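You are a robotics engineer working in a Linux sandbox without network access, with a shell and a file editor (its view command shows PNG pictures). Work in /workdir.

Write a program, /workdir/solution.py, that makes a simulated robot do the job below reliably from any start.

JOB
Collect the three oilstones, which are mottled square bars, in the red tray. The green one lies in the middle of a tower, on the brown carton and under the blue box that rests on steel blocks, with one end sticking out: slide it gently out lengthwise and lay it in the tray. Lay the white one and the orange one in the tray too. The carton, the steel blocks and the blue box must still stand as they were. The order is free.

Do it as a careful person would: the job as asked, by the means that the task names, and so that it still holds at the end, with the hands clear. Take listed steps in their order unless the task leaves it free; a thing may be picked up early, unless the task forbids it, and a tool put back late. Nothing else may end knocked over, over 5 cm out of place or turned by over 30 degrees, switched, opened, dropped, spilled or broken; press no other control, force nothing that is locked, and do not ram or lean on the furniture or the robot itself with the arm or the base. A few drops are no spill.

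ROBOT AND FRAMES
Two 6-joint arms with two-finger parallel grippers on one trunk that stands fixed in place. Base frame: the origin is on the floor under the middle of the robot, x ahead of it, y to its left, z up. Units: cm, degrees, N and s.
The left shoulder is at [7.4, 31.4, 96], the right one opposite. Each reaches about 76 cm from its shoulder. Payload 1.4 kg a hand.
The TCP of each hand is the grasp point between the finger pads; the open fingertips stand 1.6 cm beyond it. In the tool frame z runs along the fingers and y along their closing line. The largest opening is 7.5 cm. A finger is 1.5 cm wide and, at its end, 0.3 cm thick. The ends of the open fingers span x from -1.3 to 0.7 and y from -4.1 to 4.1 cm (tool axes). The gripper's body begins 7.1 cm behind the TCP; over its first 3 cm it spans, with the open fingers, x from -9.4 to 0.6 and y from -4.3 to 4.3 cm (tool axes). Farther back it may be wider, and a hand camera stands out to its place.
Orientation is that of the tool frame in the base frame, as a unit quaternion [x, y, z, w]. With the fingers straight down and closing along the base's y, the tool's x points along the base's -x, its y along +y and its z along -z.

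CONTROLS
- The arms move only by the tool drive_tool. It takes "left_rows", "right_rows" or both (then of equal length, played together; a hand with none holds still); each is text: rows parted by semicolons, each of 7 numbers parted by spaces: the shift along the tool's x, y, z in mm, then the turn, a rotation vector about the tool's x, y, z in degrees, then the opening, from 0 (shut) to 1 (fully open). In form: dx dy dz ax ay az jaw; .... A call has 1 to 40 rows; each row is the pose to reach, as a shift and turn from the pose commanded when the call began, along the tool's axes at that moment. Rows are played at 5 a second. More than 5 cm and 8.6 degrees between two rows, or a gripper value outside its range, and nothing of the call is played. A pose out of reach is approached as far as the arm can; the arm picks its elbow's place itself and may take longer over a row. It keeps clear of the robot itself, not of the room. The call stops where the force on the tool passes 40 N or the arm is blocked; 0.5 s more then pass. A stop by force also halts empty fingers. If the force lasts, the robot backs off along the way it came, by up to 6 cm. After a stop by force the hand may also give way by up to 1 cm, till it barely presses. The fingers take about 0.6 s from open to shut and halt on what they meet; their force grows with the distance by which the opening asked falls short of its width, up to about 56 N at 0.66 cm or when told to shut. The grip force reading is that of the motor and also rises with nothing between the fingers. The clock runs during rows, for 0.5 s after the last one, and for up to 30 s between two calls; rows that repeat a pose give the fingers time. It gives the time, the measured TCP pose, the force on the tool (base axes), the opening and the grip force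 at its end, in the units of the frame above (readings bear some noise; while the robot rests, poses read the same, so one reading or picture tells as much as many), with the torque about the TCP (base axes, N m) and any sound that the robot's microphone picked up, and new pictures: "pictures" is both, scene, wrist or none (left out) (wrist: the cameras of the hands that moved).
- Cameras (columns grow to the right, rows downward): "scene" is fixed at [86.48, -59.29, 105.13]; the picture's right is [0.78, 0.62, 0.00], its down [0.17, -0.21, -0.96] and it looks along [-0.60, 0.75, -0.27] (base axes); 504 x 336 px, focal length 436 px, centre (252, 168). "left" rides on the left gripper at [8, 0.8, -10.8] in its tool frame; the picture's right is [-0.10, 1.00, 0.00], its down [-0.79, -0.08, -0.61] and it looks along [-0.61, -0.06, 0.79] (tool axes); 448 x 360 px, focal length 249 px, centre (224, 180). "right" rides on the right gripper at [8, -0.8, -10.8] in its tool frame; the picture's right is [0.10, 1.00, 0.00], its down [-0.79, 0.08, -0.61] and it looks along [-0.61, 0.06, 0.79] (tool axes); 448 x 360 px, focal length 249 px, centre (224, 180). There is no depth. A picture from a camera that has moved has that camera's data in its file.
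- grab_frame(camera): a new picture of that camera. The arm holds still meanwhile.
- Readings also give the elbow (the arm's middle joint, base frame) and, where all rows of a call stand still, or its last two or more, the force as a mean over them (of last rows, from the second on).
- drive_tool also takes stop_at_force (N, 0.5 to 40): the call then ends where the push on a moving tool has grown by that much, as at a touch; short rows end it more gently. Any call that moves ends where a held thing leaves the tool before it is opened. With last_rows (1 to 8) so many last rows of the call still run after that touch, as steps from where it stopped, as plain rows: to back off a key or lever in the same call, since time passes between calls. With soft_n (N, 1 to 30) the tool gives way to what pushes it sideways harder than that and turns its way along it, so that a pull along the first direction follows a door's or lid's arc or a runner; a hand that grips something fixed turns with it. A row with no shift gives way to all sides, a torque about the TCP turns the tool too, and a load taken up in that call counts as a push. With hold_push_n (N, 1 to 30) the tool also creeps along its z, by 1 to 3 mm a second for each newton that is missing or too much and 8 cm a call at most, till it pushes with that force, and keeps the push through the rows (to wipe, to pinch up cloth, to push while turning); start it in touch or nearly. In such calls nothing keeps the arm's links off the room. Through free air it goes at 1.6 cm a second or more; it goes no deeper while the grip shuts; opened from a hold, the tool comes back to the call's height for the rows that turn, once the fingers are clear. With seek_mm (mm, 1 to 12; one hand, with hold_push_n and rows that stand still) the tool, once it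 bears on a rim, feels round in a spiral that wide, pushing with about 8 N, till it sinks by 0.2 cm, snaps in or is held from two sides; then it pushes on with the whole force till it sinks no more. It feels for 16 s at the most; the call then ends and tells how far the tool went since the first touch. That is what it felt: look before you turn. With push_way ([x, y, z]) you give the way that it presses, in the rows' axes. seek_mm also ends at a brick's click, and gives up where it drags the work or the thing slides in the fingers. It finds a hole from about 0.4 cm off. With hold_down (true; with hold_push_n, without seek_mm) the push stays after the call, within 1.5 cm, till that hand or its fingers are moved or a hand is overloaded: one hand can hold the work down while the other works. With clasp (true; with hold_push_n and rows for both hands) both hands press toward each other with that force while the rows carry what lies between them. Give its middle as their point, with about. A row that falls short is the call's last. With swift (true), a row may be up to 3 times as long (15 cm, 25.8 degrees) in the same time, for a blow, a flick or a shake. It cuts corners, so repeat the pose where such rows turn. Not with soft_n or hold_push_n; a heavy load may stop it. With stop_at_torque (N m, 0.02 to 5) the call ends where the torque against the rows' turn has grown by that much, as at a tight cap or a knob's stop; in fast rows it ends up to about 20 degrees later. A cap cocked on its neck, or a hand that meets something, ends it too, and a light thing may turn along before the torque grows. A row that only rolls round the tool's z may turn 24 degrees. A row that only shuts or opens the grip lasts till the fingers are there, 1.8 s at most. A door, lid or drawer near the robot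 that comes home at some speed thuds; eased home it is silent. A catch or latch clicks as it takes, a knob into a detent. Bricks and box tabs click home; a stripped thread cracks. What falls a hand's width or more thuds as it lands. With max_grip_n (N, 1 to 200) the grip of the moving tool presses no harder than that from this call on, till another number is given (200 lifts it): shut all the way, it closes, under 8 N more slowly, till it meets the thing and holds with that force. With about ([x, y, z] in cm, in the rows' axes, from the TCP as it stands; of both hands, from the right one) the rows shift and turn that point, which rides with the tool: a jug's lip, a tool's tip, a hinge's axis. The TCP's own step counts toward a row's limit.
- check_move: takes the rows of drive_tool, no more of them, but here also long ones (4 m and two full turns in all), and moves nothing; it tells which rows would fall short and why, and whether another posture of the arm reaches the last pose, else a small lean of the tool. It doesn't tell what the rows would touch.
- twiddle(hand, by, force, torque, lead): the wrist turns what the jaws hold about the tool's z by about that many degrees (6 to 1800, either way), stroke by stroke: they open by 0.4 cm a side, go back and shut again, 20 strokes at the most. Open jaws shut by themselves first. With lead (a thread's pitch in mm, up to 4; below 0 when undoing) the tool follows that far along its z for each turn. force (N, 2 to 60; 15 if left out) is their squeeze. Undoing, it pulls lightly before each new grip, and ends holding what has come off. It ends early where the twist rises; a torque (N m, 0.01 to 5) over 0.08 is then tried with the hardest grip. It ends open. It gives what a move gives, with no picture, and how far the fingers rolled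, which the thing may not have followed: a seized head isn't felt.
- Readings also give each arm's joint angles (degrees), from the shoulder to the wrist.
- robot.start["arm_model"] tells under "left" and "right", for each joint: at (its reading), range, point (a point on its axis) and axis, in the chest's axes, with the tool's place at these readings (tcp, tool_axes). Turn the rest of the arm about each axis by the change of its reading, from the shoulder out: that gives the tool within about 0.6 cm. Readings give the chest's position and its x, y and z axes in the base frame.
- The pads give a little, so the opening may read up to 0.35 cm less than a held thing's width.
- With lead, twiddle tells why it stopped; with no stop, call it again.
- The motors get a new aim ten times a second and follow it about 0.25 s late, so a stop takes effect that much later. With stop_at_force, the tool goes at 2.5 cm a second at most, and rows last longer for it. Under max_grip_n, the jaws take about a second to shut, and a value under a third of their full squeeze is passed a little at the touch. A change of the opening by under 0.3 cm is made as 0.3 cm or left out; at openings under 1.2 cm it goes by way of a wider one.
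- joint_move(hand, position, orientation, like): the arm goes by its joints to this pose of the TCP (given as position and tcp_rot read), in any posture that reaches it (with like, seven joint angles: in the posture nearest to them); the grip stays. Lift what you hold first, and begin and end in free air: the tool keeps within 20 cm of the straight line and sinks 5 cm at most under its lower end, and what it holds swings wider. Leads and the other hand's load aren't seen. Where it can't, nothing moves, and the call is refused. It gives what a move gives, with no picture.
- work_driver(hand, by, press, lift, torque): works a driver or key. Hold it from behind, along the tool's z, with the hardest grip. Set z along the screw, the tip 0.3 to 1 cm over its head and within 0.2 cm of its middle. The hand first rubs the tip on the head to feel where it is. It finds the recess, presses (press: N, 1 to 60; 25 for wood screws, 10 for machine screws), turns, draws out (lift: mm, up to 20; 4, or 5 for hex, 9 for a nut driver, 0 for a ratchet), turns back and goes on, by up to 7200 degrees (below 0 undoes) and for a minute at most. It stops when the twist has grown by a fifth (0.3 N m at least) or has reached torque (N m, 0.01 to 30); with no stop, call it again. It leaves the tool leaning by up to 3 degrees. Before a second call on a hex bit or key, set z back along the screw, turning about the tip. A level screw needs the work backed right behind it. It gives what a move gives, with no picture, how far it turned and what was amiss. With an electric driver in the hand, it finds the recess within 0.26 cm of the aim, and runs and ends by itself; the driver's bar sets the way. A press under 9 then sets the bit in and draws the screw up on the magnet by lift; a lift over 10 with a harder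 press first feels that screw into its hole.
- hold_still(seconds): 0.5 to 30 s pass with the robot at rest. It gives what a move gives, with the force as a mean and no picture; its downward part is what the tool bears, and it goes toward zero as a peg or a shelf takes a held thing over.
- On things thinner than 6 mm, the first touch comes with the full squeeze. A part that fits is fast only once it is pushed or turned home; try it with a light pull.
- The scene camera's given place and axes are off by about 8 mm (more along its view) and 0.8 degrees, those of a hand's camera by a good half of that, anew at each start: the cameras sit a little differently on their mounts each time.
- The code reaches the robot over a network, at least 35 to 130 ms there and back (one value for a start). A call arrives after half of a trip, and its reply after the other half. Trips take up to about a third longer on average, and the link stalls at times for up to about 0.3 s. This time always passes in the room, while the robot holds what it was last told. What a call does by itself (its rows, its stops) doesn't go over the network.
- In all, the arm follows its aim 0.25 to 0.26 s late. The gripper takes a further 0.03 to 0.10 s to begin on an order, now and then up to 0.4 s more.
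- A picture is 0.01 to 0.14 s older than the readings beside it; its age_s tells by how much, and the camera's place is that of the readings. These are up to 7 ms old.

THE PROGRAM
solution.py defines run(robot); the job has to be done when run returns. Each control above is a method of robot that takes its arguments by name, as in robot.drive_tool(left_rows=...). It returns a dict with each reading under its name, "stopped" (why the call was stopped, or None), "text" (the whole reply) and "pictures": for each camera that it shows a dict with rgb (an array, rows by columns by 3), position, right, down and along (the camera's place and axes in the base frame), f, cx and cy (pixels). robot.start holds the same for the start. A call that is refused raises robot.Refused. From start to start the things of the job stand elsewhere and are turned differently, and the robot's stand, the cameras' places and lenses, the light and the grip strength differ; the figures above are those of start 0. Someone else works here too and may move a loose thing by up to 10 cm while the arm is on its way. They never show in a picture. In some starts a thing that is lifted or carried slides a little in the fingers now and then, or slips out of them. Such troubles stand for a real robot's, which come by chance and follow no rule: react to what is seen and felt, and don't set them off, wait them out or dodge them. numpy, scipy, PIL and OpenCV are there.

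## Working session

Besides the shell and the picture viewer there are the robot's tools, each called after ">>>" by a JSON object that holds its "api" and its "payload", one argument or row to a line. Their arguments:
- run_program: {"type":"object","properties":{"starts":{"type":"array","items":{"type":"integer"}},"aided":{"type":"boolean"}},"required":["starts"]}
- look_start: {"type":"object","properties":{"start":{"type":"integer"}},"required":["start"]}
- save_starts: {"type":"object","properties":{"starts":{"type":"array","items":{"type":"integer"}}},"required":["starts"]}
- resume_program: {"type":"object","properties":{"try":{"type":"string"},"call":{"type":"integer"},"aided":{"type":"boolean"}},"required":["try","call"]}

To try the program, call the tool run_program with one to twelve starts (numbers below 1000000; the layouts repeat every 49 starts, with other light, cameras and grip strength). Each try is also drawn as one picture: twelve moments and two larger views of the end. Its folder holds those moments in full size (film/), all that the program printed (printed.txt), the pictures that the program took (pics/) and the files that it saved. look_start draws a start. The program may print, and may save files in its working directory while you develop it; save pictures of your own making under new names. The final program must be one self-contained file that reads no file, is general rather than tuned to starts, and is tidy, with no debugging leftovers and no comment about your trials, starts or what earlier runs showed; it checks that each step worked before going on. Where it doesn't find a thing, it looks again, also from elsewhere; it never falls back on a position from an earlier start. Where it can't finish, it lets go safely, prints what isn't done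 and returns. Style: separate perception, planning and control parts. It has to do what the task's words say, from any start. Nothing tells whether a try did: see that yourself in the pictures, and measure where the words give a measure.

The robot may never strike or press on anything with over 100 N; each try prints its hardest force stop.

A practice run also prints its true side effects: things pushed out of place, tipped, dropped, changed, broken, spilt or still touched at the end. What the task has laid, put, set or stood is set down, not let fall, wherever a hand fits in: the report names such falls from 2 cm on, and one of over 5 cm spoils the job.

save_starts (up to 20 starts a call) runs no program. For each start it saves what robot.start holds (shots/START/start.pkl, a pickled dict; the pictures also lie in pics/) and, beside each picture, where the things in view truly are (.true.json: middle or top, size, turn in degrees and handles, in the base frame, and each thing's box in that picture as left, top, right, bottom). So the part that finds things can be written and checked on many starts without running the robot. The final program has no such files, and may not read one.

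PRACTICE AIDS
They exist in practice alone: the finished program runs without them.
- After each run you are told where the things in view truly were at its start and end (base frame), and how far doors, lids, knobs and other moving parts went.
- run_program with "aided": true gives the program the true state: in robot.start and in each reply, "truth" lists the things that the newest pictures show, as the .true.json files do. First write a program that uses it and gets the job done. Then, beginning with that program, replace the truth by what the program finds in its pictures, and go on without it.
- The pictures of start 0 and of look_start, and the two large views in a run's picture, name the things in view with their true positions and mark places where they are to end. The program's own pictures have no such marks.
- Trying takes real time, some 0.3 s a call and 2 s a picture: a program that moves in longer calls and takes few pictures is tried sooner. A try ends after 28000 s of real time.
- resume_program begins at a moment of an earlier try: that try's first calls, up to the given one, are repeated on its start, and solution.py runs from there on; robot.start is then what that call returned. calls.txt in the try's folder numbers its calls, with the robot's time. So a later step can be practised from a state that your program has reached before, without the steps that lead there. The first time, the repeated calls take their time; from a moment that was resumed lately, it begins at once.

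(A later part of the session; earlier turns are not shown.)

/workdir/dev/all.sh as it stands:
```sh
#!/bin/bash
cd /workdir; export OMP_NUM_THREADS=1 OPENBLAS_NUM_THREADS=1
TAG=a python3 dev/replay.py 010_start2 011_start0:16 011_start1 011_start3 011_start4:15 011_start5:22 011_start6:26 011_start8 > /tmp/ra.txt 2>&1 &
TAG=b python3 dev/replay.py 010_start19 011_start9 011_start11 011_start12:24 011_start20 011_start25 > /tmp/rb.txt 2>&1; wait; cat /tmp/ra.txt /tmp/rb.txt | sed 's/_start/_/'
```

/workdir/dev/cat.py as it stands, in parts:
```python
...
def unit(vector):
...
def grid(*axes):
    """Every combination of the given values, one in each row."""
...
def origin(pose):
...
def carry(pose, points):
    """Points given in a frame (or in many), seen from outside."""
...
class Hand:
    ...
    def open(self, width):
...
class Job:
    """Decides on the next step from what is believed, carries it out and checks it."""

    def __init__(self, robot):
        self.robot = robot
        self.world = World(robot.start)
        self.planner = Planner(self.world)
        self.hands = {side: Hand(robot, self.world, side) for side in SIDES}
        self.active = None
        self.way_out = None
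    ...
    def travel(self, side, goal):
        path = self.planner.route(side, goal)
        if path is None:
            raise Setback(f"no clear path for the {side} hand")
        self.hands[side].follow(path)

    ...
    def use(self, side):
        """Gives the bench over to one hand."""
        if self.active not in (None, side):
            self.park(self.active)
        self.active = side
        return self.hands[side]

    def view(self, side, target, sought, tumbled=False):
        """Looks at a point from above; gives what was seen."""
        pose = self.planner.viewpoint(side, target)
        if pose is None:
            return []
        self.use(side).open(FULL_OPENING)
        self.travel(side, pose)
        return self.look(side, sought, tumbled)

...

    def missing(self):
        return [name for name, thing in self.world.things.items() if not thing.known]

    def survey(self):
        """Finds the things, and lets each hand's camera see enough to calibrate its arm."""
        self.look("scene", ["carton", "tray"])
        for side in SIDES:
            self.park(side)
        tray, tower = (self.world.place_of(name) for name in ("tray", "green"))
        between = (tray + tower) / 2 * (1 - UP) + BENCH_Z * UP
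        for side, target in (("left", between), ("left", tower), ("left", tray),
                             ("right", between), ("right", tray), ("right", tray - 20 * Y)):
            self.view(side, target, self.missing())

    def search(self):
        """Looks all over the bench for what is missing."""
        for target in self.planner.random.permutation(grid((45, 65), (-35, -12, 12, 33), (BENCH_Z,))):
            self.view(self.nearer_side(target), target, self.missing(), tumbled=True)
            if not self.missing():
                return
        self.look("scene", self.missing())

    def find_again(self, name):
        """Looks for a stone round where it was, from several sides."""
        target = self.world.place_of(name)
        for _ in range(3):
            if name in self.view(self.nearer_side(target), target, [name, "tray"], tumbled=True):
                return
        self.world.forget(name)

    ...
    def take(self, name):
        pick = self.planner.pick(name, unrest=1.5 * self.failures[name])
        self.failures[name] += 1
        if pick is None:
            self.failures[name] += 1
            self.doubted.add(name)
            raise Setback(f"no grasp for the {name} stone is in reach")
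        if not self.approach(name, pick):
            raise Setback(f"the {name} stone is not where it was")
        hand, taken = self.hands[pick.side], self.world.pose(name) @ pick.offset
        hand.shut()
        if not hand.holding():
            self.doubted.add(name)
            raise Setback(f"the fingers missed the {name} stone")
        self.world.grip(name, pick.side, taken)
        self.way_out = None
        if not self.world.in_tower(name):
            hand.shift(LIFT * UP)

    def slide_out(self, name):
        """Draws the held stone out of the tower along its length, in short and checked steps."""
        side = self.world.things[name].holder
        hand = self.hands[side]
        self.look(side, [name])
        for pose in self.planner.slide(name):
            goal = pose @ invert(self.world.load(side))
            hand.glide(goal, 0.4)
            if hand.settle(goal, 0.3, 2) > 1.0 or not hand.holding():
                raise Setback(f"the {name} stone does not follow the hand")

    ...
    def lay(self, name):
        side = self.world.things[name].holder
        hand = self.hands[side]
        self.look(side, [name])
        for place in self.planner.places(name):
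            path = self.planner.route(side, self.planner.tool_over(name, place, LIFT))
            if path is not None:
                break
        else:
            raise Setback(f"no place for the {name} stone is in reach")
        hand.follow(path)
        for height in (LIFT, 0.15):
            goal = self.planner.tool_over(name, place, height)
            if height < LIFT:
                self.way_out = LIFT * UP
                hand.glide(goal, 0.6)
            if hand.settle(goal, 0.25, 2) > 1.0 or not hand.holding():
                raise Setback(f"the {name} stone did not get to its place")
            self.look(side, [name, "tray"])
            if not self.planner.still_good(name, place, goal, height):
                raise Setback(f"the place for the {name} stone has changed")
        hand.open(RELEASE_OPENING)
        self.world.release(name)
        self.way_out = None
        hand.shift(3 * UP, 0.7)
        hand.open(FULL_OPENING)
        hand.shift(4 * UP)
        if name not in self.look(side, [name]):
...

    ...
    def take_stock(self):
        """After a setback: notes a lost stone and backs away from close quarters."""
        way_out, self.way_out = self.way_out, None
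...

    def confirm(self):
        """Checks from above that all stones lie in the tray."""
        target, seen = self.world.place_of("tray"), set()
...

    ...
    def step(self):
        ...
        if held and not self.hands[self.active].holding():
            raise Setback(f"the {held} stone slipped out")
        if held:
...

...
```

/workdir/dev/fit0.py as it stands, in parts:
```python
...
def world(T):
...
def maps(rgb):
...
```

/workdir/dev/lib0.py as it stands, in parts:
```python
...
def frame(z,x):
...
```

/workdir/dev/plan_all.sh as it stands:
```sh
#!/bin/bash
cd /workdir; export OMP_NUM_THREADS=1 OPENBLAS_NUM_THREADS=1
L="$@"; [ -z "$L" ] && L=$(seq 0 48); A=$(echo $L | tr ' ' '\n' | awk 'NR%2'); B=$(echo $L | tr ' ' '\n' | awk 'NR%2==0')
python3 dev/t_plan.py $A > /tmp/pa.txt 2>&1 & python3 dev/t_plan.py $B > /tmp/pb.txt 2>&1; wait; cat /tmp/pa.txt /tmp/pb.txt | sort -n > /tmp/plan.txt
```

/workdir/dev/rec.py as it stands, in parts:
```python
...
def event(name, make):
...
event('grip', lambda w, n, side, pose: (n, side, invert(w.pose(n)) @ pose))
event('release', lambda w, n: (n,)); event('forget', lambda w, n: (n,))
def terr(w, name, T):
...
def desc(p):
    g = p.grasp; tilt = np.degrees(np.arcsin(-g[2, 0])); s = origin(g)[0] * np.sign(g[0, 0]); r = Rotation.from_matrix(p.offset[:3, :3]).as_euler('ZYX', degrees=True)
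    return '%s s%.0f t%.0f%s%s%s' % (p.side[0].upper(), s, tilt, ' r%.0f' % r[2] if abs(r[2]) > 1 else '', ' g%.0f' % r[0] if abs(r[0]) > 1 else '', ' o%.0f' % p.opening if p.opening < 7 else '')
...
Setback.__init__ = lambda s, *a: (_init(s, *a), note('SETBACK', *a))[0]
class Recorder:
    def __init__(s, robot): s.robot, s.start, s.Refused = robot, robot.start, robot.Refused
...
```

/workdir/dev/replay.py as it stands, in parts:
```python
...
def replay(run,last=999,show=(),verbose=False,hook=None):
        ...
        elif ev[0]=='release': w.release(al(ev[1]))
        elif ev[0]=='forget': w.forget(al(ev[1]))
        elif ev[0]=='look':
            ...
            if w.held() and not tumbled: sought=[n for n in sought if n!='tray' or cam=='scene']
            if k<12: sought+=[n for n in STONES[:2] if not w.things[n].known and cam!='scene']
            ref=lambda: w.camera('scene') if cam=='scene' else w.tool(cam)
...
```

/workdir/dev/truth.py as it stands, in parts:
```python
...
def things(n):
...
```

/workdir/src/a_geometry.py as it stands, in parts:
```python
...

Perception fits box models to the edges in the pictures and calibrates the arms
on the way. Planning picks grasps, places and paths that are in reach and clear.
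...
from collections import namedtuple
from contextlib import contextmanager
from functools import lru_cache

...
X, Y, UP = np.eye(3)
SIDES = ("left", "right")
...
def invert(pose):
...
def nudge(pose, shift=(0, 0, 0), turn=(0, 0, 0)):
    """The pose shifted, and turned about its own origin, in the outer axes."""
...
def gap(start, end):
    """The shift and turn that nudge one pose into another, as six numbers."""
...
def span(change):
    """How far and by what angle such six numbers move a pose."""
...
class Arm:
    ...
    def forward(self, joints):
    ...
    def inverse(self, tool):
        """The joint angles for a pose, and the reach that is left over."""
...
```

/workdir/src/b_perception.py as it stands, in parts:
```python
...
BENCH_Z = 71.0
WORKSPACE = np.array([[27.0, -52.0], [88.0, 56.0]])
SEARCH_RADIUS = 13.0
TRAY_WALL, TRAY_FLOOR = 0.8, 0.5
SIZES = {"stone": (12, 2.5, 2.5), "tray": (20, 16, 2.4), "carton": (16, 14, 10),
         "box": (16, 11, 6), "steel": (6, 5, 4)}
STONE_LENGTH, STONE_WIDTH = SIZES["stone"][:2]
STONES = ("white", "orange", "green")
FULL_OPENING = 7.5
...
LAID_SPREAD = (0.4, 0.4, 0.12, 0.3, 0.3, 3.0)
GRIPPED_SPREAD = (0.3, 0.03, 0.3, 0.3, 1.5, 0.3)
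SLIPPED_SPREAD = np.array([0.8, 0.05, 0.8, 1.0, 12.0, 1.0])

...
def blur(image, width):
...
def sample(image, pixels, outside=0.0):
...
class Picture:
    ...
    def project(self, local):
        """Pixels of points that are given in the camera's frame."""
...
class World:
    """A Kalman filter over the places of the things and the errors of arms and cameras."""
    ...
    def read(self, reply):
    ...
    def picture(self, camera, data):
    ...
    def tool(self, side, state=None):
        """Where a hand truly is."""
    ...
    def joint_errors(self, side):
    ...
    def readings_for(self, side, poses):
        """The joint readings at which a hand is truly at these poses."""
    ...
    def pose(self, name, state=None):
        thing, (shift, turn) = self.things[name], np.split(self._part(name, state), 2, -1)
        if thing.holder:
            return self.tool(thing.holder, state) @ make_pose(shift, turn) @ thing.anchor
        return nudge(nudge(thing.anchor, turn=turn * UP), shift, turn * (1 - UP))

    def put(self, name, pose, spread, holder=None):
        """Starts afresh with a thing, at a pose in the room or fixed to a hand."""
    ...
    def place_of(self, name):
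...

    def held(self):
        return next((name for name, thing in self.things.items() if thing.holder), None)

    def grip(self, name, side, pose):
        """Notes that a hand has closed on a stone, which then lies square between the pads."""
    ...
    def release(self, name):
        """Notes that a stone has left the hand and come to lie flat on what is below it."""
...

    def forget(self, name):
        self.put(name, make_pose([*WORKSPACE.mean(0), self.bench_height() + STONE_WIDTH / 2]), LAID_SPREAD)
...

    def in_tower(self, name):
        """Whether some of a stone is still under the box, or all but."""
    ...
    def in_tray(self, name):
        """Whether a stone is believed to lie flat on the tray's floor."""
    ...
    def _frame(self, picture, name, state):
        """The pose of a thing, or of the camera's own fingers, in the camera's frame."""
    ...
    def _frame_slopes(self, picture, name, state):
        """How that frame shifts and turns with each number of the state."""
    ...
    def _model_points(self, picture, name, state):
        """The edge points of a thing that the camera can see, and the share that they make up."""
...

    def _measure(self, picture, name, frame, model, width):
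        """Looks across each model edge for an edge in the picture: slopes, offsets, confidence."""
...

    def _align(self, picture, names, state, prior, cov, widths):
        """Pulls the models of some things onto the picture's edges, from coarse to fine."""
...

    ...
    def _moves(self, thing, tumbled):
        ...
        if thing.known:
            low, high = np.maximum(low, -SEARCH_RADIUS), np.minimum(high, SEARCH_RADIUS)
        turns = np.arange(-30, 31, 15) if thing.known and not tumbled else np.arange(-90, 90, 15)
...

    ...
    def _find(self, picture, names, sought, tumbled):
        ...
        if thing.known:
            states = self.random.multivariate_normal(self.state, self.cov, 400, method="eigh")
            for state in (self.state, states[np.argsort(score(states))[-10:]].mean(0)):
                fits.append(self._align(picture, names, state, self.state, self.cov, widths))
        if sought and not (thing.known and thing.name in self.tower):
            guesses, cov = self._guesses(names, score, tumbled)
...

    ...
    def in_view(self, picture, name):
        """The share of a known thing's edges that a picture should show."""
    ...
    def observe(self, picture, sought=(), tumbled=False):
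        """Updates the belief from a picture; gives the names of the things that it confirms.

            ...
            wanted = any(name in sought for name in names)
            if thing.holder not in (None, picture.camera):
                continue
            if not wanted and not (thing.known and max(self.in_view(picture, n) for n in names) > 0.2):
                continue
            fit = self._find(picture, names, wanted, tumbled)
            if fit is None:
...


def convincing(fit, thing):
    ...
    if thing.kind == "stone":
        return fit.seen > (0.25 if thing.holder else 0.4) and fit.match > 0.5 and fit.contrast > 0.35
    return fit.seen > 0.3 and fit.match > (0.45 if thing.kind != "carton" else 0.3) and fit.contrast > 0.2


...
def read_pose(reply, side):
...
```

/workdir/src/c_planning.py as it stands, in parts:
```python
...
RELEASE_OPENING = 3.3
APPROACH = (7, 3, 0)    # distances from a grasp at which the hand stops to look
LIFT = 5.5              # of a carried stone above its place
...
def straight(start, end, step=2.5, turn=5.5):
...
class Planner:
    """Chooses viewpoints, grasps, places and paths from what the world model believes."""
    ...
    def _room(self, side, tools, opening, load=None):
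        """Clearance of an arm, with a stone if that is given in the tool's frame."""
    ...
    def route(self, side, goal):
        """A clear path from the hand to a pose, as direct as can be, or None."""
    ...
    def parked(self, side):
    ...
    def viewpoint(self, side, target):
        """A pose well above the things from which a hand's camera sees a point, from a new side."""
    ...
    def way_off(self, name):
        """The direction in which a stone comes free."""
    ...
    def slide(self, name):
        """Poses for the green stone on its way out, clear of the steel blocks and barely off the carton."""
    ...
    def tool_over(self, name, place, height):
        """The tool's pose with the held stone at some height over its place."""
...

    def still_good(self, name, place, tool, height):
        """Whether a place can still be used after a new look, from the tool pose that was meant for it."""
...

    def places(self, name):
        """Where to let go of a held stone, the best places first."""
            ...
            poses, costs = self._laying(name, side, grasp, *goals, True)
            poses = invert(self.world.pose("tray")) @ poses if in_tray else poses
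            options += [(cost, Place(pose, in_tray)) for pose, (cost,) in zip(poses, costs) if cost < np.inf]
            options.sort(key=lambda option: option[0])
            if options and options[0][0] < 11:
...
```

```bash
cd /workdir; export OMP_NUM_THREADS=1 OPENBLAS_NUM_THREADS=1
python3 - <<'E'
p='/workdir/src/b_perception.py'; s=open(p).read()
a=s.index("    def _measure("); b=s.index("    def _align(")
s=s[:a]+'''    def _profiles(self, picture, name, frame, model, reach):
        """Looks across each model edge: how its points move with the frame, and how much of an
        edge of this thing the picture has at each offset, in half pixels, and how sharp it is."""
        points, ways, _, outline, outward = model
        local, rotation = carry(frame, points), frame[:3, :3]
        pixels = picture.project(local)
        normals = unit(picture.project(local + 1e-3 * ways @ rotation.T) - pixels)[:, ::-1] * [1, -1]
        away = picture.project(local + 1e-3 * outward @ rotation.T) - pixels
        normals *= np.where((normals * away).sum(1) < 0, -1, 1)[:, None]
        gradient = np.c_[normals, -(normals * local[:, :2]).sum(1) / local[:, 2]]
        gradient *= picture.focal / np.maximum(local[:, 2:], 1)
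        slopes = np.c_[gradient, np.cross(local - origin(frame), gradient)]

        line = pixels[:, None] + np.arange(-reach - 2, reach + 2.1, 0.5)[:, None] * normals[:, None]
        colour = sample(picture.colour, line, outside=(4.5, 4.5, 4.5))
        change = colour[:, 5:-3] - colour[:, 3:-5]
        kind = self.things[name].kind if name in self.things else name
        strength = sharpness = np.linalg.norm(change, axis=2)
        if kind == "stone":
            around = 0.5 * (colour[:, 8:] - colour[:, 6:-2] + colour[:, 2:-6] - colour[:, :-8])
            strength = np.minimum(strength, 1.5 * np.linalg.norm(change - around, axis=2))
            strength *= 1 - sample(picture.deep_red, line[:, :-8])
        strength = strength ** 2 / (strength ** 2 + (0.1 if kind == "stone" else 0.15) ** 2)
        if kind in picture.maps:
            alike = sample(picture.maps[kind], line)
            fall = np.clip(1.5 * (alike[:, :-8] - alike[:, 8:]), 0, 1)
            within = np.minimum(alike[:, :-8], alike[:, 8:]) * (reach < 7)
            strength *= np.where(outline[:, None], fall, within)
        elif kind in ("fingers", "steel"):
            strength *= change.sum(2) > 0
        if kind != "fingers":
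            strength *= sample(picture.clear, line[:, 4:-4]) > 0.99
        return slopes, strength, sharpness

    def _measure(self, picture, name, frame, model, width):
        """The nearest good edge across each model point: slopes, offsets and confidence."""
        reach = round(3 * width + 1)
        slopes, strength, sharpness = self._profiles(picture, name, frame, model, reach)
        across = np.linspace(-reach, reach, strength.shape[1])
        near = strength * np.exp(-0.5 * (across / width) ** 2)
        votes = near * strength * sharpness / (sharpness.max(1, keepdims=True) + 1e-6)
        return slopes, votes @ across / (votes.sum(1) + 1e-9), near.max(1)

    def _capture(self, picture, names, score):
        """Searches the states that the doubt allows for the one that fits the picture best."""
        slopes = {name: self._frame_slopes(picture, name, self.state) for name in names}
        root = np.linalg.cholesky(slopes[names[-1]] @ self.cov @ slopes[names[-1]].T + 1e-12 * np.eye(6))
        basis = np.linalg.solve(root, slopes[names[-1]] @ self.cov)
        levers, tables = [], []
        for name in names:
            model = self._model_points(picture, name, self.state)[0]
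            if len(model[0]):
                found = self._profiles(picture, name, self._frame(picture, name, None), model, CAPTURE)
                levers.append(found[0] @ slopes[name] @ basis.T)
                tables.append(found[1])
        if not levers:
            return self.state
        levers, table = np.vstack(levers), np.vstack(tables).astype(np.float32)
        best = np.zeros((1, 6))
        for spread in (2.0, 1.0, 0.5, 0.25):
            width = max(1.5, 0.8 * spread * np.median(np.linalg.norm(levers, axis=1)))
            widened = cv2.blur(cv2.dilate(table, np.ones((1, 2 * int(width / 2) + 1))), (2 * int(width) + 1, 1))
            trials = np.resize(best, (400, 6)) + spread * self.random.normal(size=(400, 6))
            columns = np.clip(2 * (trials @ levers.T + CAPTURE) + 0.5, 0, 4 * CAPTURE).astype(int)
            merits = (widened[np.arange(len(table)), columns].mean(1) - 0.004 * (trials ** 2).sum(1)
                      + 0.4 * score(self.state + trials @ basis))
            best = trials[np.argsort(-merits)[:16]]
        return self.state + best[:4].mean(0) @ basis

'''+s[b:]
s=s.replace("SEARCH_RADIUS = 13.0\n","SEARCH_RADIUS = 13.0\nCAPTURE = 36            # pixels by which an edge may lie off its expected place\n")
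s=s.replace('''            states = self.random.multivariate_normal(self.state, self.cov, 400, method="eigh")
            for state in (self.state, states[np.argsort(score(states))[-10:]].mean(0)):
                fits.append(self._align(picture, names, state, self.state, self.cov, widths))
        if sought and not (thing.known and thing.name in self.tower):''','''            for state, first in ((self.state, 0), (self._capture(picture, names, score), 3)):
                fits.append(self._align(picture, names, state, self.state, self.cov, widths[first:]))
        if sought and not thing.holder and not (thing.known and thing.name in self.tower):''')
s=s.replace('''        if thing.holder:
            shifts = np.arange(-2, 2.1, 0.5)
            return (grid(shifts, (0,), shifts, (0,), np.arange(-48, 49, 6), (0,)),
                    np.array([0.25, 0, 0.25, 0, 3, 0]), SLIPPED_SPREAD)
''','')
s=s.replace("SLIPPED_SPREAD = np.array([0.8, 0.05, 0.8, 1.0, 12.0, 1.0])","SLIDE_SPREAD = np.array([0.25, 0.0, 0.25, 0.0, 2.5, 0.0])")
s=s.replace('''            if thing.holder not in (None, picture.camera):
                continue
''','''            if thing.holder not in (None, picture.camera):
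                continue
            if thing.holder:
                self.cov[self.slots[thing.name], self.slots[thing.name]] += np.diag(SLIDE_SPREAD ** 2)
''')
s=s.replace("fit.seen > (0.25 if thing.holder else 0.4) and","fit.seen > 0.4 and")
open(p,'w').write(s)
E
time dev/all.sh
```

```text
010_2 23s n88 su2.1 MISS  (other 0) JUMP o5:1.5/1 ERR 
011_0 14s n25 su3.8 MISS w8 (other 6) JUMP w9:10.8/10 w10:0.7/6 ERR w*14
011_1 39s n143 su2.2 MISS g46 (other 2) JUMP g47:2.3/6 g*56:0.6/7 ERR t12 t13 t14 t15 t16 t17 t19 w19 t20 w*20 c21 t21 w*21 c22 w*22 c23 t23 w23 c28 t28 w28 o*28 c29 t29 w29 o*29 t30 w30 o30 c31 c32 c33 g*34 t35 g*35 t36 o36 o38 t39 t42 w42 o42 t43 t44 t46 c50 t50 w50 o50 g*50 c51 t51 w51 o51 g*51 c52 t52 w52 o52 g*52 c53 t53 w53 o53 g*53 c54 t54 w54 o54 g*54 c55 t55 w55 o55 g*55 c56 t56 w56 o56 c57 t57 w57 o57 g*57 c58 t58 w5
011_3 20s n75 su2.0 MISS g*25 (other 4) JUMP o6:0.9/22 ERR 
011_4 16s n25 su3.4 MISS w*15 (other 2) JUMP o8:1.9/8 c9:1.4/1 w*13:0.1/6 ERR w*13 w*14
011_5 18s n56 su2.0 MISS  (other 1) JUMP  ERR 
011_6 19s n48 su2.2 MISS c22 t23 c25 t26 (other 7) JUMP  ERR 
Traceback (most recent call last):
  File "/workdir/dev/replay.py", line 44, in <module>
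    rows,im,t=replay(run,int(last or max(show,default=999)),show,'-v' in sys.argv); ims+=im; R+=rows
              ~~~~~~^^^^^^^^^^^^^^^^^^^^^^^^^^^^^^^^^^^^^^^^^^^^^^^^^^^^^^^^^^^^^^
  File "/workdir/dev/replay.py", line 21, in replay
    f=w.observe(pic,sought,tumbled); txt=[]
  File "/workdir/dev/cat.py", line 755, in observe
    fit = self._find(picture, names, wanted, tumbled)
  File "/workdir/dev/replay.py", line 32, in find2
    r=_find2(w,pic,names,*a); f=r or max(FITS,key=Fit.merit,default=None)
  File "<string>", line 25, in find
  File "/workdir/dev/cat.py", line 699, in _find
    guesses, cov = self._guesses(names, score, tumbled)
                   ~~~~~~~~~~~~~^^^^^^^^^^^^^^^^^^^^^^^
  File "/workdir/dev/cat.py", line 669, in _guesses
    rough, guesses = score(self.state + moves @ into_state), []
                     ~~~~~^^^^^^^^^^^^^^^^^^^^^^^^^^^^^^^^^
  File "/workdir/dev/cat.py", line 648, in <lambda>
    return lambda states: np.mean([self._contrast(picture, name, self._frame(picture, name, states),
                                   ~~~~~~~~~~~~~~^^^^^^^^^^^^^^^^^^^^^^^^^^^^^^^^^^^^^^^^^^^^^^^^^^^
  File "/workdir/dev/cat.py", line 628, in _contrast
    weights, values = sample(clear, pixels), sample(likeness, pixels)
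                      ~~~~~~^^^^^^^^^^^^^^^
  File "/workdir/dev/cat.py", line 214, in sample
    return np.concatenate(values).reshape(pixels.shape[:-1] + image.shape[2:])
           ~~~~~~~~~~~~~~^^^^^^^^
ValueError: need at least one array to concatenate
010_19 27s n102 su2.0 MISS w7 (other 0) JUMP w8:9.0/4 ERR 
011_9 35s n120 su1.9 MISS  (other 3) JUMP c18:1.4/1 w18:7.7/3 ERR 
011_11 37s n123 su2.0 MISS w9 (other 6) JUMP w10:7.5/7 w33:1.1/13 ERR w19 w20
011_12 17s n48 su3.2 MISS t21 t22 t23 t24 (other 0) JUMP c7:1.3/1 ERR 
011_20 69s n242 su2.3 MISS t22 t24 t26 t28 t30 t36 (other 9) JUMP g42:10.3/66 g*60:0.1/6 ERR w14 w15 w16 w17
011_25 23s n80 su1.9 MISS  (other 1) JUMP w8:7.8/0 ERR w8
real	3m29.238s
user	6m27.041s
sys	0m9.461s
```

```bash
cd /workdir; export OMP_NUM_THREADS=1 OPENBLAS_NUM_THREADS=1; python3 dev/replay.py -v 011_start1:14 2>&1 | cut -c1-250 | head -16 & python3 dev/replay.py -v 011_start8:8 2>&1 | cut -c1-250 | head -12 > /tmp/o8.txt; wait; cat /tmp/o8.txt;  python3 dev/replay.py 011_start12@5,6,21,23 011_start20@22,24,26,36 | cut -c1-250
```

```text
0 s c d24.1/0.7 e(-0.8 0.9 -0.1 0); t d15.3/50.8 e(-0.4 0.2 -0.1 -0) | c+ 0.77/0.54/1.0/1 t+ 0.70/0.75/1.0/1
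1 l t d3.3/3.1 e(0.8 -0.3 -0.2 -0); w d20.3/58.8 e(0.2 0.3 -0.1 -0) | t 0.67/0.79/0.8/5 w+ 0.85/0.77/1.0/0 !o+ 0.18/0.26/0.4/0
2 l c d0.8/0.3 e(0.7 0.3 -0.0 0) | c 0.63/0.36/0.8/3 !o+ 0.83/0.00/0.3/0
3 l t d0.5/0.7 e(1.1 -0.3 -0.0 -0); w d0.4/0.7 e(0.7 0.1 0.0 -1) | t 0.73/0.86/1.0/2 w 0.82/0.69/0.7/1 !o+ 0.43/0.42/0.5/0
4 r t d2.1/2.3 e(1.2 -0.3 -0.1 -0); w d1.9/2.3 e(0.8 0.1 -0.0 -0) | t 0.72/0.69/0.5/2 w 0.77/0.69/0.5/1 !o+ 0.24/0.35/0.4/0
5 r t d0.2/0.2 e(1.3 -0.2 -0.1 -0); w d0.2/0.1 e(0.9 0.2 -0.0 -0) | t 0.50/0.89/0.9/1 w 0.67/0.75/0.8/0 !o+ 0.28/0.22/0.4/0
6 r t d0.6/1.2 e(1.2 -0.0 -0.1 -0); o d45.1/74.3 e(0.6 -0.1 -0.0 -0) | t 0.56/0.79/0.7/5 o+ 0.66/0.68/0.4/0
7 l c d0.9/0.8 e(1.5 -0.0 -0.0 -0); t d0.8/0.8 e(1.6 -0.6 -0.1 -1); w d0.8/0.8 e(1.4 -0.2 -0.0 -1) | c 0.64/0.00/0.4/12 t 0.58/0.47/0.7/1 w 0.62/0.59/1.0/2
8 l c d0.2/0.2 e(1.5 -0.1 -0.1 0); t d0.2/0.2 e(1.7 -0.7 -0.1 -1); w d0.2/0.2 e(1.4 -0.3 -0.1 -1) | c 0.72/0.00/0.4/2 t 0.61/0.44/0.7/1 w 0.61/0.66/1.0/1
9 l c d0.1/0.3 e(1.5 -0.2 -0.2 0); t d0.3/0.3 e(1.7 -0.8 -0.2 -1); w d0.3/0.3 e(1.5 -0.4 -0.1 -1) | c 0.73/0.00/0.2/2 t 0.66/0.42/0.6/1 w 0.64/0.43/1.0/3
10 l t d0.3/0.2 e(1.8 -0.9 -0.2 -1); w d0.2/0.3 e(1.6 -0.5 -0.2 -1) | t 0.64/0.41/0.6/4 w 0.69/0.56/1.0/3
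11 l c d0.1/0.2 e(1.7 -0.2 -0.2 -0); t d0.1/0.1 e(1.8 -0.9 -0.2 -1); w* d0.2/0.9 e(1.6 -0.2 -0.1 -1); o d0.1/0.4 e(1.1 -0.9 -0.2 -0) | c 0.82/0.00/0.2/0 t 0.60/0.43/0.4/0 w 0.70/0.46/0.3/1 o 0.63/0.22/1.0/1
12 l t d0.8/0.4 e(2.1 -1.1 -0.4 -1); w* d0.1/1.2 e(1.5 -0.6 -0.1 -1) | t 0.76/0.59/0.7/13 w 0.70/0.41/0.3/0
13 l t d0.0/0.1 e(2.1 -1.1 -0.4 -1); w* d0.0/0.2 e(1.5 -0.6 -0.1 -1) | t 0.77/0.60/0.7/0 w 0.68/0.46/0.3/0
14 l t d0.3/0.3 e(2.2 -1.1 -0.4 -1); w* d0.3/3.4 e(1.3 -0.8 -0.5 -1) | t 0.60/0.51/0.6/4 w 0.80/0.16/0.3/2
011_start1 14s n30 su2.4 MISS  (other 0) JUMP  ERR t12 t13 t14
0 s c d28.4/0.5 e(0.7 3.7 -0.0 -0); t d15.2/81.9 e(-0.0 3.4 -0.0 -1) | c+ 0.70/0.52/1.0/1 t+ 0.80/0.64/1.0/1
1 l c d4.1/4.9 e(0.1 1.2 -0.0 1); t d4.0/4.8 e(-0.3 1.4 -0.0 0) | c 0.47/0.19/0.5/8 t 0.83/0.00/0.3/2 !w+ 0.20/0.22/1.0/0 !o+ 0.23/0.19/1.0/0
2 l c d0.6/0.7 e(0.6 1.2 -0.0 1) | c 0.62/0.26/0.8/5 !w+ 0.44/0.00/0.4/0 !o+ 0.45/0.00/0.4/0
3 l t d0.5/1.0 e(0.4 1.0 -0.0 0); w d10.3/37.6 e(0.7 0.8 0.0 1) | t 0.63/0.80/0.9/4 w+ 0.88/0.74/0.8/0 !o+ 0.59/0.00/0.2/1
4 r c d2.1/2.9 e(0.6 1.0 -0.0 0); t d0.7/3.0 e(0.5 0.6 -0.0 0); w d0.7/2.7 e(0.6 0.5 0.0 1) | c 0.59/0.19/0.7/2 t 0.64/0.80/0.4/5 w 0.77/0.78/0.8/1 !o+ 0.14/0.12/0.5/0
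5 r c d0.3/0.3 e(0.5 0.8 -0.0 0); t d0.3/0.3 e(0.4 0.3 -0.0 0); w d0.3/0.3 e(0.5 0.3 0.0 1) | c 0.62/0.22/0.6/0 t 0.70/0.89/1.0/2 w 0.74/0.00/0.3/0 !o+ 0.57/0.02/0.4/0
6 r t d1.1/1.1 e(0.2 0.2 -0.0 0); o d35.8/41.2 e(0.0 0.1 0.0 0) | t 0.68/0.77/0.4/9 o+ 0.77/0.75/1.0/0
7 l c d0.2/0.4 e(0.5 0.7 -0.0 -0) | c 0.63/0.33/0.5/1 !t 0.00/0.00/0.0/0 !w 0.00/0.00/0.0/0
8 l c d0.2/0.2 e(0.5 0.7 -0.0 0); t d0.1/0.2 e(0.2 0.2 -0.0 0) | c 0.68/0.38/0.8/2 t 0.81/0.00/0.3/0 !w 0.00/0.00/0.0/0
011_start8 13s n14 su3.0 MISS t7 w7 w8 (other 0) JUMP  ERR 
5 r t d1.0/1.3 e(0.3 0.2 0.0 1); o d1.0/1.3 e(0.5 -0.1 0.1 0) | t 0.64/0.87/0.9/7 o 0.64/0.67/0.5/1
6 r t d0.5/0.8 e(0.4 0.4 0.0 1); o d0.3/1.1 e(0.6 0.2 0.1 0) | t 0.65/0.83/0.6/3 o 0.68/0.56/1.0/5
21 l c d0.3/0.6 e(0.3 0.9 -0.3 0) | c 0.58/0.33/0.8/3 !t 0.00/0.00/0.0/0
23 l c d0.4/0.5 e(0.2 0.9 -0.3 1) | c 0.60/0.44/0.8/5 !t 0.00/0.00/0.0/0
22 l c d0.2/0.2 e(1.6 -0.5 -0.3 -0) | c 0.58/0.29/0.7/1 !t 0.00/0.00/0.0/0
24 l c d0.2/0.3 e(1.7 -0.5 -0.3 -1) | c 0.61/0.30/0.7/2 !t 0.00/0.00/0.0/0
26 l c d0.2/0.3 e(1.8 -0.4 -0.3 -1) | c 0.61/0.36/0.6/2 !t 0.00/0.00/0.0/0
36 l c d0.1/0.3 e(1.9 -0.5 -0.3 -1) | c 0.59/0.36/0.9/2 !t 0.00/0.00/0.0/0
```

View /workdir/dev/v.png

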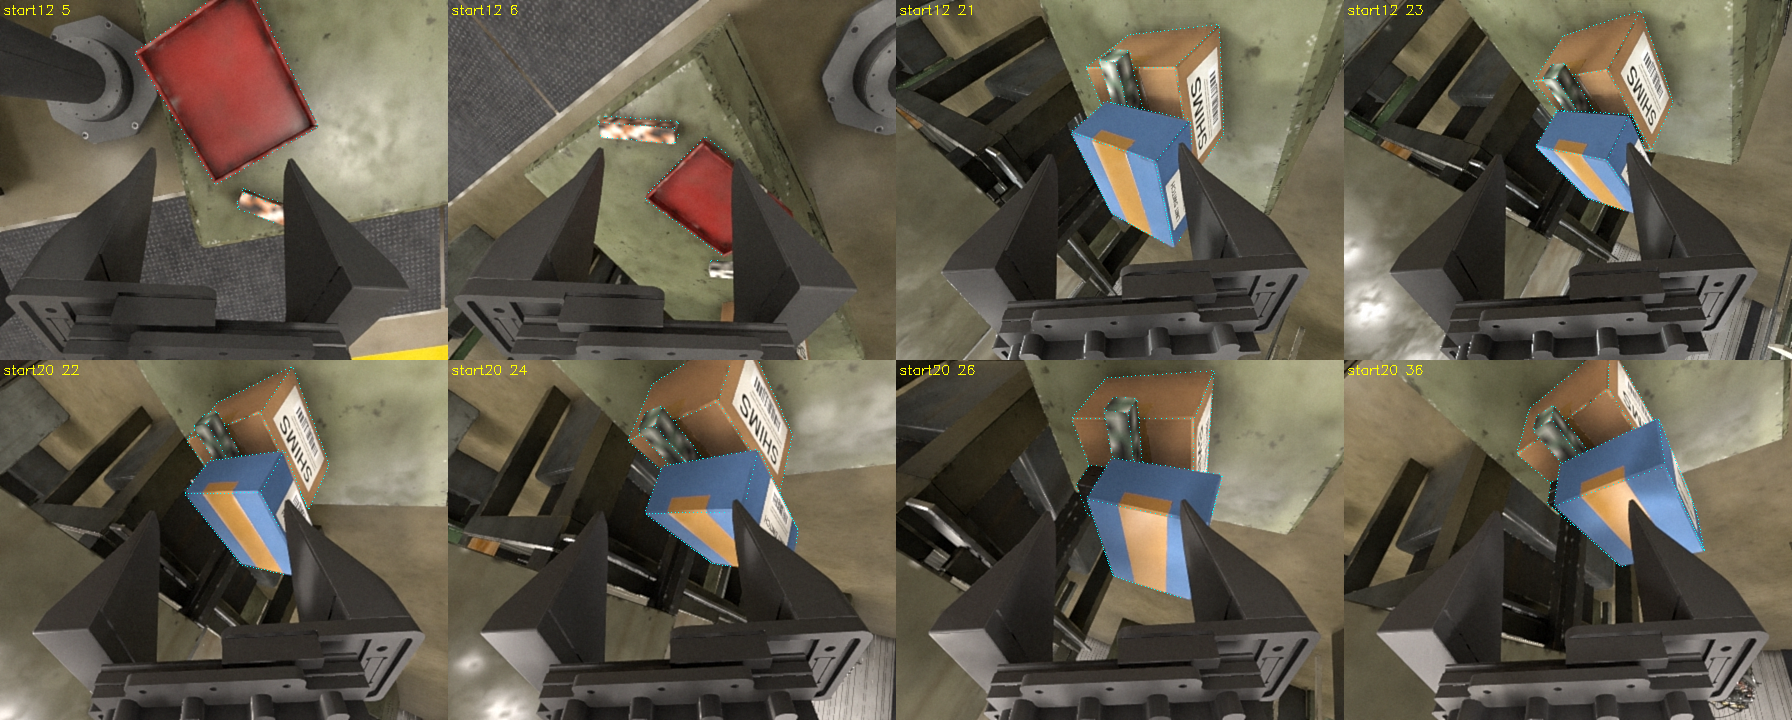

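```bash
cd /workdir; cat > src/d_control.py <<'E'


# ==============================================================================
# Control
# ==============================================================================

JOINT_FRICTION = np.array([0.18, 0.72, 0.42, 0.33, 0.36, 0.3])   # usual lag behind the aim
JOINT_STIFFNESS = np.radians([8000, 8000, 8000, 1000, 1000, 1000])   # N cm a degree
STONE_WEIGHT = 1.7
ROWS_PER_CALL = 40
HELD_WIDTH = (1.9, 3.0)


class Setback(Exception):
    """A step did not work; the job takes stock and goes on from what is then the case."""


class Hand:
    """Drives one hand to true poses, making up for the friction and the give of its joints."""

    def __init__(self, robot, world, side):
        self.robot, self.world, self.side = robot, world, side
        self.arm = world.arms[side]
        self.aim = read_pose(robot.start, side)
        self.jaw = min(world.opening[side] / FULL_OPENING, 1)
        self.lags = np.outer((-1, 1), JOINT_FRICTION)
        self.allowance = np.zeros(6)    # the part of the aim that bears the load

    def _play(self, poses):
        for first in range(0, len(poses), ROWS_PER_CALL):
            part = poses[first:first + ROWS_PER_CALL]
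            changes = gap(np.eye(4), invert(self.aim) @ part) * [10, 10, 10, 1, 1, 1]
            rows = "; ".join(" ".join(f"{value:.3f}" for value in (*change, self.jaw))
                             for change in changes)
            try:
                reply = self.robot.drive_tool(**{self.side + "_rows": rows})
            except self.robot.Refused as refusal:
                raise Setback(f"a move of the {self.side} hand was refused: {refusal}") from None
            self.world.read(reply)
            self.aim = part[-1]
            if reply["stopped"]:
                self.aim, self.allowance = read_pose(reply, self.side), np.zeros(6)
                raise Setback(f"the {self.side} hand was stopped: {reply['stopped']}")

    def _lag(self):
        return self.arm.inverse(self.aim)[0] - self.allowance - self.world.joints[self.side]

    def _sag(self, joints):
        """How far the weight of a held stone pulls each joint back, in each posture."""
        load = self.world.load(self.side)
        if load is None:
            return np.zeros_like(joints)
        nudged = joints[:, None] + np.vstack([np.zeros(6), np.eye(6)])
        heights = origin(self.arm.forward(nudged) @ load)[..., 2]
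        return STONE_WEIGHT * np.degrees(heights[:, 1:] - heights[:, :1]) / JOINT_STIFFNESS

    def follow(self, path):
        """Runs along a path, leading each joint by the lag that it last showed in that direction."""
        now, lag = self.world.joints[self.side], self._lag()
        joints = self.world.readings_for(self.side, path)
        travel = joints - np.vstack([now, now, now, joints])[:len(path)]
        way = np.sign(travel) * (np.abs(travel) > 0.05)
        lead = self.lags.mean(0) + 0.4 * way * (self.lags[1] - self.lags[0])
        small = np.where(way == 0, lag, way * np.maximum(way * lead, way * lag))
        lead = np.where(np.abs(joints - now) < 2, small, lead)
        lead, sag = np.clip(lead, -3 * JOINT_FRICTION, 3 * JOINT_FRICTION), self._sag(joints)
        poses = [self.aim, *self.arm.forward(joints + lead + sag)]
        self.allowance = sag[-1]
        self._play(np.vstack([straight(a, b, 4.5, 8) for a, b in zip(poses, poses[1:])]))
        shown = np.clip(self._lag(), -2 * JOINT_FRICTION, 2 * JOINT_FRICTION)
        self.lags += 0.5 * (shown - self.lags) * (np.outer((-1, 1), travel[-1]) > 1.2)

    def settle(self, goal, tolerance=0.15, tries=4):
        """Corrects the hand's pose till it is at the goal; gives the distance that is left."""
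        for _ in range(tries):
            distance, angle = span(gap(self.world.tool(self.side), goal))
            if distance < tolerance and angle < 5 * tolerance:
                break
            self.follow(goal[None])
        return span(gap(self.world.tool(self.side), goal))[0]

    def glide(self, goal, step=1.0):
        self.follow(straight(self.world.tool(self.side), goal, step))

    def shift(self, vector, step=1.0):
        """Moves the hand without turning it, as far as that is in reach."""
        goals = nudge(self.world.tool(self.side), np.outer((1, 0.75, 0.5, 0.25, 0), vector))
        slack = self.arm.slack(goals, self.world.joint_errors(self.side))
        goal = goals[np.minimum(slack, 0.1).argmax()]
        self.glide(goal, step)
        self.settle(goal, 0.7, 2)

    def width(self):
        return self.jaw * FULL_OPENING

    def open(self, width):
        if abs(width - self.width()) > 0.15:
            self.jaw = width / FULL_OPENING
            self._play(np.array([self.aim] * 2))

    def shut(self):
        """Closes the fingers by stages, so that they meet a stone softly."""
        for width in (4.4, 3.4, 2.7, 0):
            if width < self.width():
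                self.open(width)

    def holding(self):
        return self.jaw == 0 and HELD_WIDTH[0] < self.world.opening[self.side] < HELD_WIDTH[1]
E
cat > src/e_job.py <<'E'


# ==============================================================================
# The job
# ==============================================================================

MAX_STEPS = 50
MAX_SEARCHES = 3


class Job:
    """Decides on the next step from what is believed, carries it out and checks it."""

    def __init__(self, robot):
        self.robot = robot
        self.world = World(robot.start)
        self.planner = Planner(self.world)
        self.hands = {side: Hand(robot, self.world, side) for side in SIDES}
        self.active = None          # the hand that works over the bench
        self.way_out = None         # the shift that takes it out of close quarters
        self.doubted = set()        # stones that have to be found again
        self.failures = dict.fromkeys(STONES, 0)
        self.surveyed, self.searches, self.layings = False, 0, 0

    # ---- moving and looking

    def look(self, camera, sought=(), tumbled=False):
        data = self.robot.grab_frame(camera=camera)["pictures"][camera]
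        return self.world.observe(self.world.picture(camera, data), sought, tumbled)

    def travel(self, side, goal, opening):
        """Takes an empty hand to a pose, with the fingers no wider on the way than need be."""
        hand = self.hands[side]
        hand.open(min(opening, hand.width()))
        path = self.planner.route(side, goal)
        if path is None:
            self.way_out = self.way_out if self.way_out is not None else 4 * UP
            raise Setback(f"no clear path for the {side} hand")
        hand.follow(path)
        hand.open(opening)

    def park(self, side):
        self.travel(side, self.planner.parked(side), FULL_OPENING)

    def use(self, side):
        """Gives the bench over to one hand."""
        if self.active not in (None, side):
            self.park(self.active)
        self.active = side
        return self.hands[side]

    def view(self, target, sought, side=None, tumbled=False):
        """Looks at a point from above; gives what was seen."""
        side = side or ("left" if target[1] > (-12 if self.active == "left" else 12) else "right")
        pose = self.planner.viewpoint(side, target)
        if pose is None:
            return []
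        self.use(side)
        self.travel(side, pose, FULL_OPENING)
        return self.look(side, sought, tumbled)

    def survey(self):
        """Finds the things, and lets each hand's camera see enough to calibrate its arm."""
        self.look("scene", ["carton", "tray"])
        for side in SIDES:
            self.active = side
            self.park(side)
        tray, tower = (self.world.place_of(name) for name in ("tray", "green"))
        between = (tray + tower) / 2 * (1 - UP) + BENCH_Z * UP
        self.active = None
        for side, target in (("left", between), ("left", tower), ("left", tray),
                             ("right", between), ("right", tray), ("right", tray - 20 * Y)):
            self.view(target, self.world.missing(), side)
        self.surveyed = True

    def search(self):
        """Looks all over the bench for what is missing."""
        self.searches += 1
        self.look("scene", [name for name in self.world.missing() if name not in STONES])
        for target in self.planner.random.permutation(grid((45, 65), (-35, -12, 12, 33), (BENCH_Z,))):
            if self.world.missing():
                self.view(target, self.world.missing(), tumbled=True)

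    def find_again(self, name):
        """Looks for a stone round where it was, from several sides."""
        target = self.world.place_of(name)
        if not any(name in self.view(target, [name], tumbled=True) for _ in range(3)):
            self.world.forget(name)
        self.doubted.discard(name)

    # ---- taking a stone

    def approach(self, name, pick):
        """Comes up to a stone by stages and looks at each, since it may be moved meanwhile."""
        hand, planned = self.use(pick.side), self.world.pose(name)
        must_see = not self.world.in_tower(name) and self.failures[name] % 2 == 0
        for distance in APPROACH:
            goal = nudge(self.world.pose(name) @ pick.offset @ pick.grasp, distance * pick.back)
            if distance == APPROACH[0]:
                self.travel(pick.side, goal, pick.opening)
            else:
                self.way_out = (APPROACH[0] - distance) * pick.back
                hand.glide(goal)
            if hand.settle(goal, 0.15 + 0.04 * distance) > 0.8 + 0.1 * distance:
                self.fail(name, "is out of reach")
            if name not in self.look(pick.side, [name]) and must_see and distance:
                self.doubted.add(name)
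                self.fail(name, "is not to be seen")
            if max(np.divide(span(gap(planned, self.world.pose(name))), (1.8, 8))) > 1:
                raise Setback(f"the {name} stone is not where it was")
        hand.settle(self.world.pose(name) @ pick.offset @ pick.grasp)

    def take(self, name):
        pick = self.planner.pick(name, unrest=max(self.failures[name] - 1, 0))
        if pick is None:
            self.failures[name] += 2
            self.view(self.world.place_of(name), [name])
            self.fail(name, "offers no grasp")
        if self.world.in_tower(name):
            self.view(self.world.place_of(name), [], pick.side)
        self.approach(name, pick)
        hand, taken = self.hands[pick.side], self.world.pose(name) @ pick.offset
        hand.shut()
        if not hand.holding():
            if not self.world.in_tower(name) or self.failures[name] > 3:
                self.world.loosen(name)
                self.doubted.add(name)
            self.fail(name, "was missed")
        self.world.grip(name, pick.side, taken)
        self.way_out, self.layings = None, 0
        if not self.world.in_tower(name):
            hand.shift(LIFT * UP)

    def slide_out(self, name):
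        """Draws the held stone out of the tower along its length, in short and checked steps."""
        side = self.world.things[name].holder
        hand = self.hands[side]
        self.look(side)
        for pose in self.planner.slide(name):
            goal = pose @ invert(self.world.load(side))
            hand.glide(goal, 0.4)
            if hand.settle(goal, 0.3, 2) > 1.2 or not hand.holding():
                self.fail(name, "does not follow the hand")

    # ---- laying it down

    def bring(self, name):
        """Carries the held stone over a place for it; gives that place."""
        side = self.world.things[name].holder
        self.look(side)
        for place in self.planner.places(name, unrest=self.layings // 2):
            path = self.planner.route(side, self.planner.tool_over(name, place, LIFT))
            if path is not None:
                self.hands[side].follow(path)
                return place
        self.way_out = 2 * UP
        self.fail(name, "has no place in reach")

    def lay(self, name):
        side = self.world.things[name].holder
        hand = self.hands[side]
        self.layings += 1
        place = self.bring(name)
        for height in (LIFT, 0.15):
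            goal = self.planner.tool_over(name, place, height)
            if height < LIFT:
                hand.settle(nudge(goal, LIFT * UP), 0.3, 2)
                self.way_out = LIFT * UP
                hand.glide(goal, 0.6)
            if hand.settle(goal, 0.3, 3) > 1.2 + 0.2 * height or not hand.holding():
                self.fail(name, "did not get to its place")
            if "tray" not in self.look(side) and place.in_tray and height == LIFT:
                self.look("scene", ["tray"])
            if self.layings < 5 and not self.planner.still_good(name, place, goal, height):
                raise Setback(f"the place for the {name} stone has changed")
        self.let_go(name)
        if name not in self.look(side, [name]) and not place.in_tray:
            self.doubted.add(name)

    def let_go(self, name):
        """Hands the stone's weight over to what is below it, opens and rises."""
        hand = self.hands[self.world.things[name].holder]
        roll = abs(self.world.tool(hand.side)[2, 1])
        self.world.release(name)
        self.way_out = LIFT * UP
        hand.follow(self.world.tool(hand.side)[None])
        hand.open(RELEASE_OPENING + 2 * roll)
        hand.shift(LIFT * UP, 0.7)
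        self.way_out = None

    # ---- the whole

    def fail(self, name, trouble):
        self.failures[name] += 1
        raise Setback(f"the {name} stone {trouble}")

    def take_stock(self):
        """After a setback: notes a lost stone and backs away from close quarters."""
        way_out, self.way_out = self.way_out, None
        if self.active is None:
            return
        hand, held = self.hands[self.active], self.world.held()
        if held and not hand.holding():
            way_out = 5 * self.planner.way_off(held)
            self.world.release(held)
            if not self.world.in_tower(held):
                self.doubted.add(held)
        if hand.jaw == 0 and not hand.holding():
            hand.open(4.4)
        if way_out is not None:
            hand.shift(way_out)

    def confirm(self):
        """Checks from above that all stones lie in the tray."""
        target, seen = self.world.place_of("tray"), set()
        for _ in range(3):
            if not seen >= {"tray", *STONES}:
                seen |= set(self.view(target, ["tray", *STONES]))
        self.doubted |= set(STONES) - seen
        return not self.undone()

    def undone(self):
        return [name for name in STONES if name in self.doubted or not self.world.in_tray(name)]

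    def step(self):
        """Does what comes next; gives whether there is nothing more to do."""
        held, missing = self.world.held(), self.world.missing()
        waiting = [name for name in self.undone() if name not in missing]
        if not self.surveyed:
            self.survey()
        elif held and not self.hands[self.active].holding():
            raise Setback(f"the {held} stone slipped out")
        elif held:
            (self.slide_out if self.world.in_tower(held) else self.lay)(held)
        elif self.doubted:
            self.find_again(min(self.doubted))
        elif missing and self.searches < MAX_SEARCHES:
            self.search()
        elif "tray" in missing or "carton" in missing:
            return True
        elif waiting:
            self.take(min(waiting, key=lambda name: self.failures[name] // 3))
        else:
            return bool(missing) or self.confirm()
        return False

    def finish(self):
        """Sets down what is still held and takes the hand away."""
        held = self.world.held()
        if held and self.hands[self.active].holding():
            self.hands[self.active].shift(-self.planner.free_fall(held) * UP, 0.6)
            self.let_go(held)
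        if self.active:
            self.park(self.active)
        return True

    def repeat(self, action, times):
        """Goes on with an action till it tells that it is through."""
        for _ in range(times):
            try:
                if action():
                    return
            except Setback as setback:
                print(setback)
                with suppress(Setback):
                    self.take_stock()

    def work(self):
        self.repeat(self.step, MAX_STEPS)
        self.repeat(self.finish, 4)
        if self.undone():
            print("Not done: these stones are not in the tray:", ", ".join(self.undone()))
        else:
            print("Done: the three stones lie in the tray.")


def run(robot):
    Job(robot).work()
E
python3 - <<'E'
p='/workdir/src/a_geometry.py'; s=open(p).read()
s=s.replace("from contextlib import contextmanager\n","from contextlib import contextmanager, suppress\n"); open(p,'w').write(s)
p='/workdir/src/b_perception.py'; s=open(p).read()
s=s.replace('''    def held(self):''','''    def missing(self):
        return [name for name, thing in self.things.items() if not thing.known]

    def held(self):''')
s=s.replace('''    def forget(self, name):''','''    def loosen(self, name):
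        """Notes that a stone may have been pushed."""
        self.put(name, self.pose(name), LAID_SPREAD)

    def forget(self, name):''')
s=s.replace("low, high = np.maximum(low, -SEARCH_RADIUS), np.minimum(high, SEARCH_RADIUS)","low, high = np.clip(low, -SEARCH_RADIUS, -step), np.clip(high, step, SEARCH_RADIUS)")
s=s.replace("            if not wanted and not (thing.known and max(self.in_view(picture, n) for n in names) > 0.2):\n","            if not wanted and not (thing.known and max(self.in_view(picture, n) for n in names) > 0.2):\n")
open(p,'w').write(s)
p='/workdir/src/c_planning.py'; s=open(p).read()
s=s.replace("def places(self, name):","def places(self, name, unrest=0.0):")
s=s.replace("            poses = invert(self.world.pose(\"tray\")) @ poses if in_tray else poses\n","            poses = invert(self.world.pose(\"tray\")) @ poses if in_tray else poses\n            costs += unrest * self.random.random(costs.shape)\n")
s=s.replace('''    def still_good(''','''    def free_fall(self, name):
        """How far the held stone can be lowered before it or the hand meets something."""
        side, depths = self.world.things[name].holder, np.arange(0, 30, 0.25)
        tools = nudge(self.world.tool(side), np.outer(-depths, UP))
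        room = np.minimum(*self._room(side, tools, STONE_WIDTH, self.world.load(side)))
        return depths[(room < 0.1).argmax()]

    def still_good(''')
open(p,'w').write(s)
p='/workdir/dev/rec.py'; s=open(p).read()
s=s.replace("event('release', lambda w, n: (n,)); event('forget', lambda w, n: (n,))","event('release', lambda w, n: (n,)); event('forget', lambda w, n: (n,)); event('loosen', lambda w, n: (n,))")
s=s.replace("as_euler('ZYX', degrees=True)","as_euler('ZYX', degrees=True); r[0] = (r[0] + 90) % 180 - 90")
s=s.replace("class Recorder:","""SAID = []
def print(*a):
    import builtins
    t = ' '.join(map(str, a))[:90]
    if t not in SAID and len(SAID) < 7 or 'one:' in t: builtins.print('[%d]' % len(CALLS), t)
    SAID.append(t) if t not in SAID else None
class Recorder:""")
open(p,'w').write(s)
p='/workdir/dev/replay.py'; s=open(p).read()
s=s.replace("        elif ev[0]=='forget'","        elif ev[0]=='loosen': w.loosen(al(ev[1]))\n        elif ev[0]=='forget'")
s=s.replace("if k<12: sought+=","if k<12 and run<'012': sought+=")
open(p,'w').write(s)
E
./mk.sh
```

```text
(no output)
```

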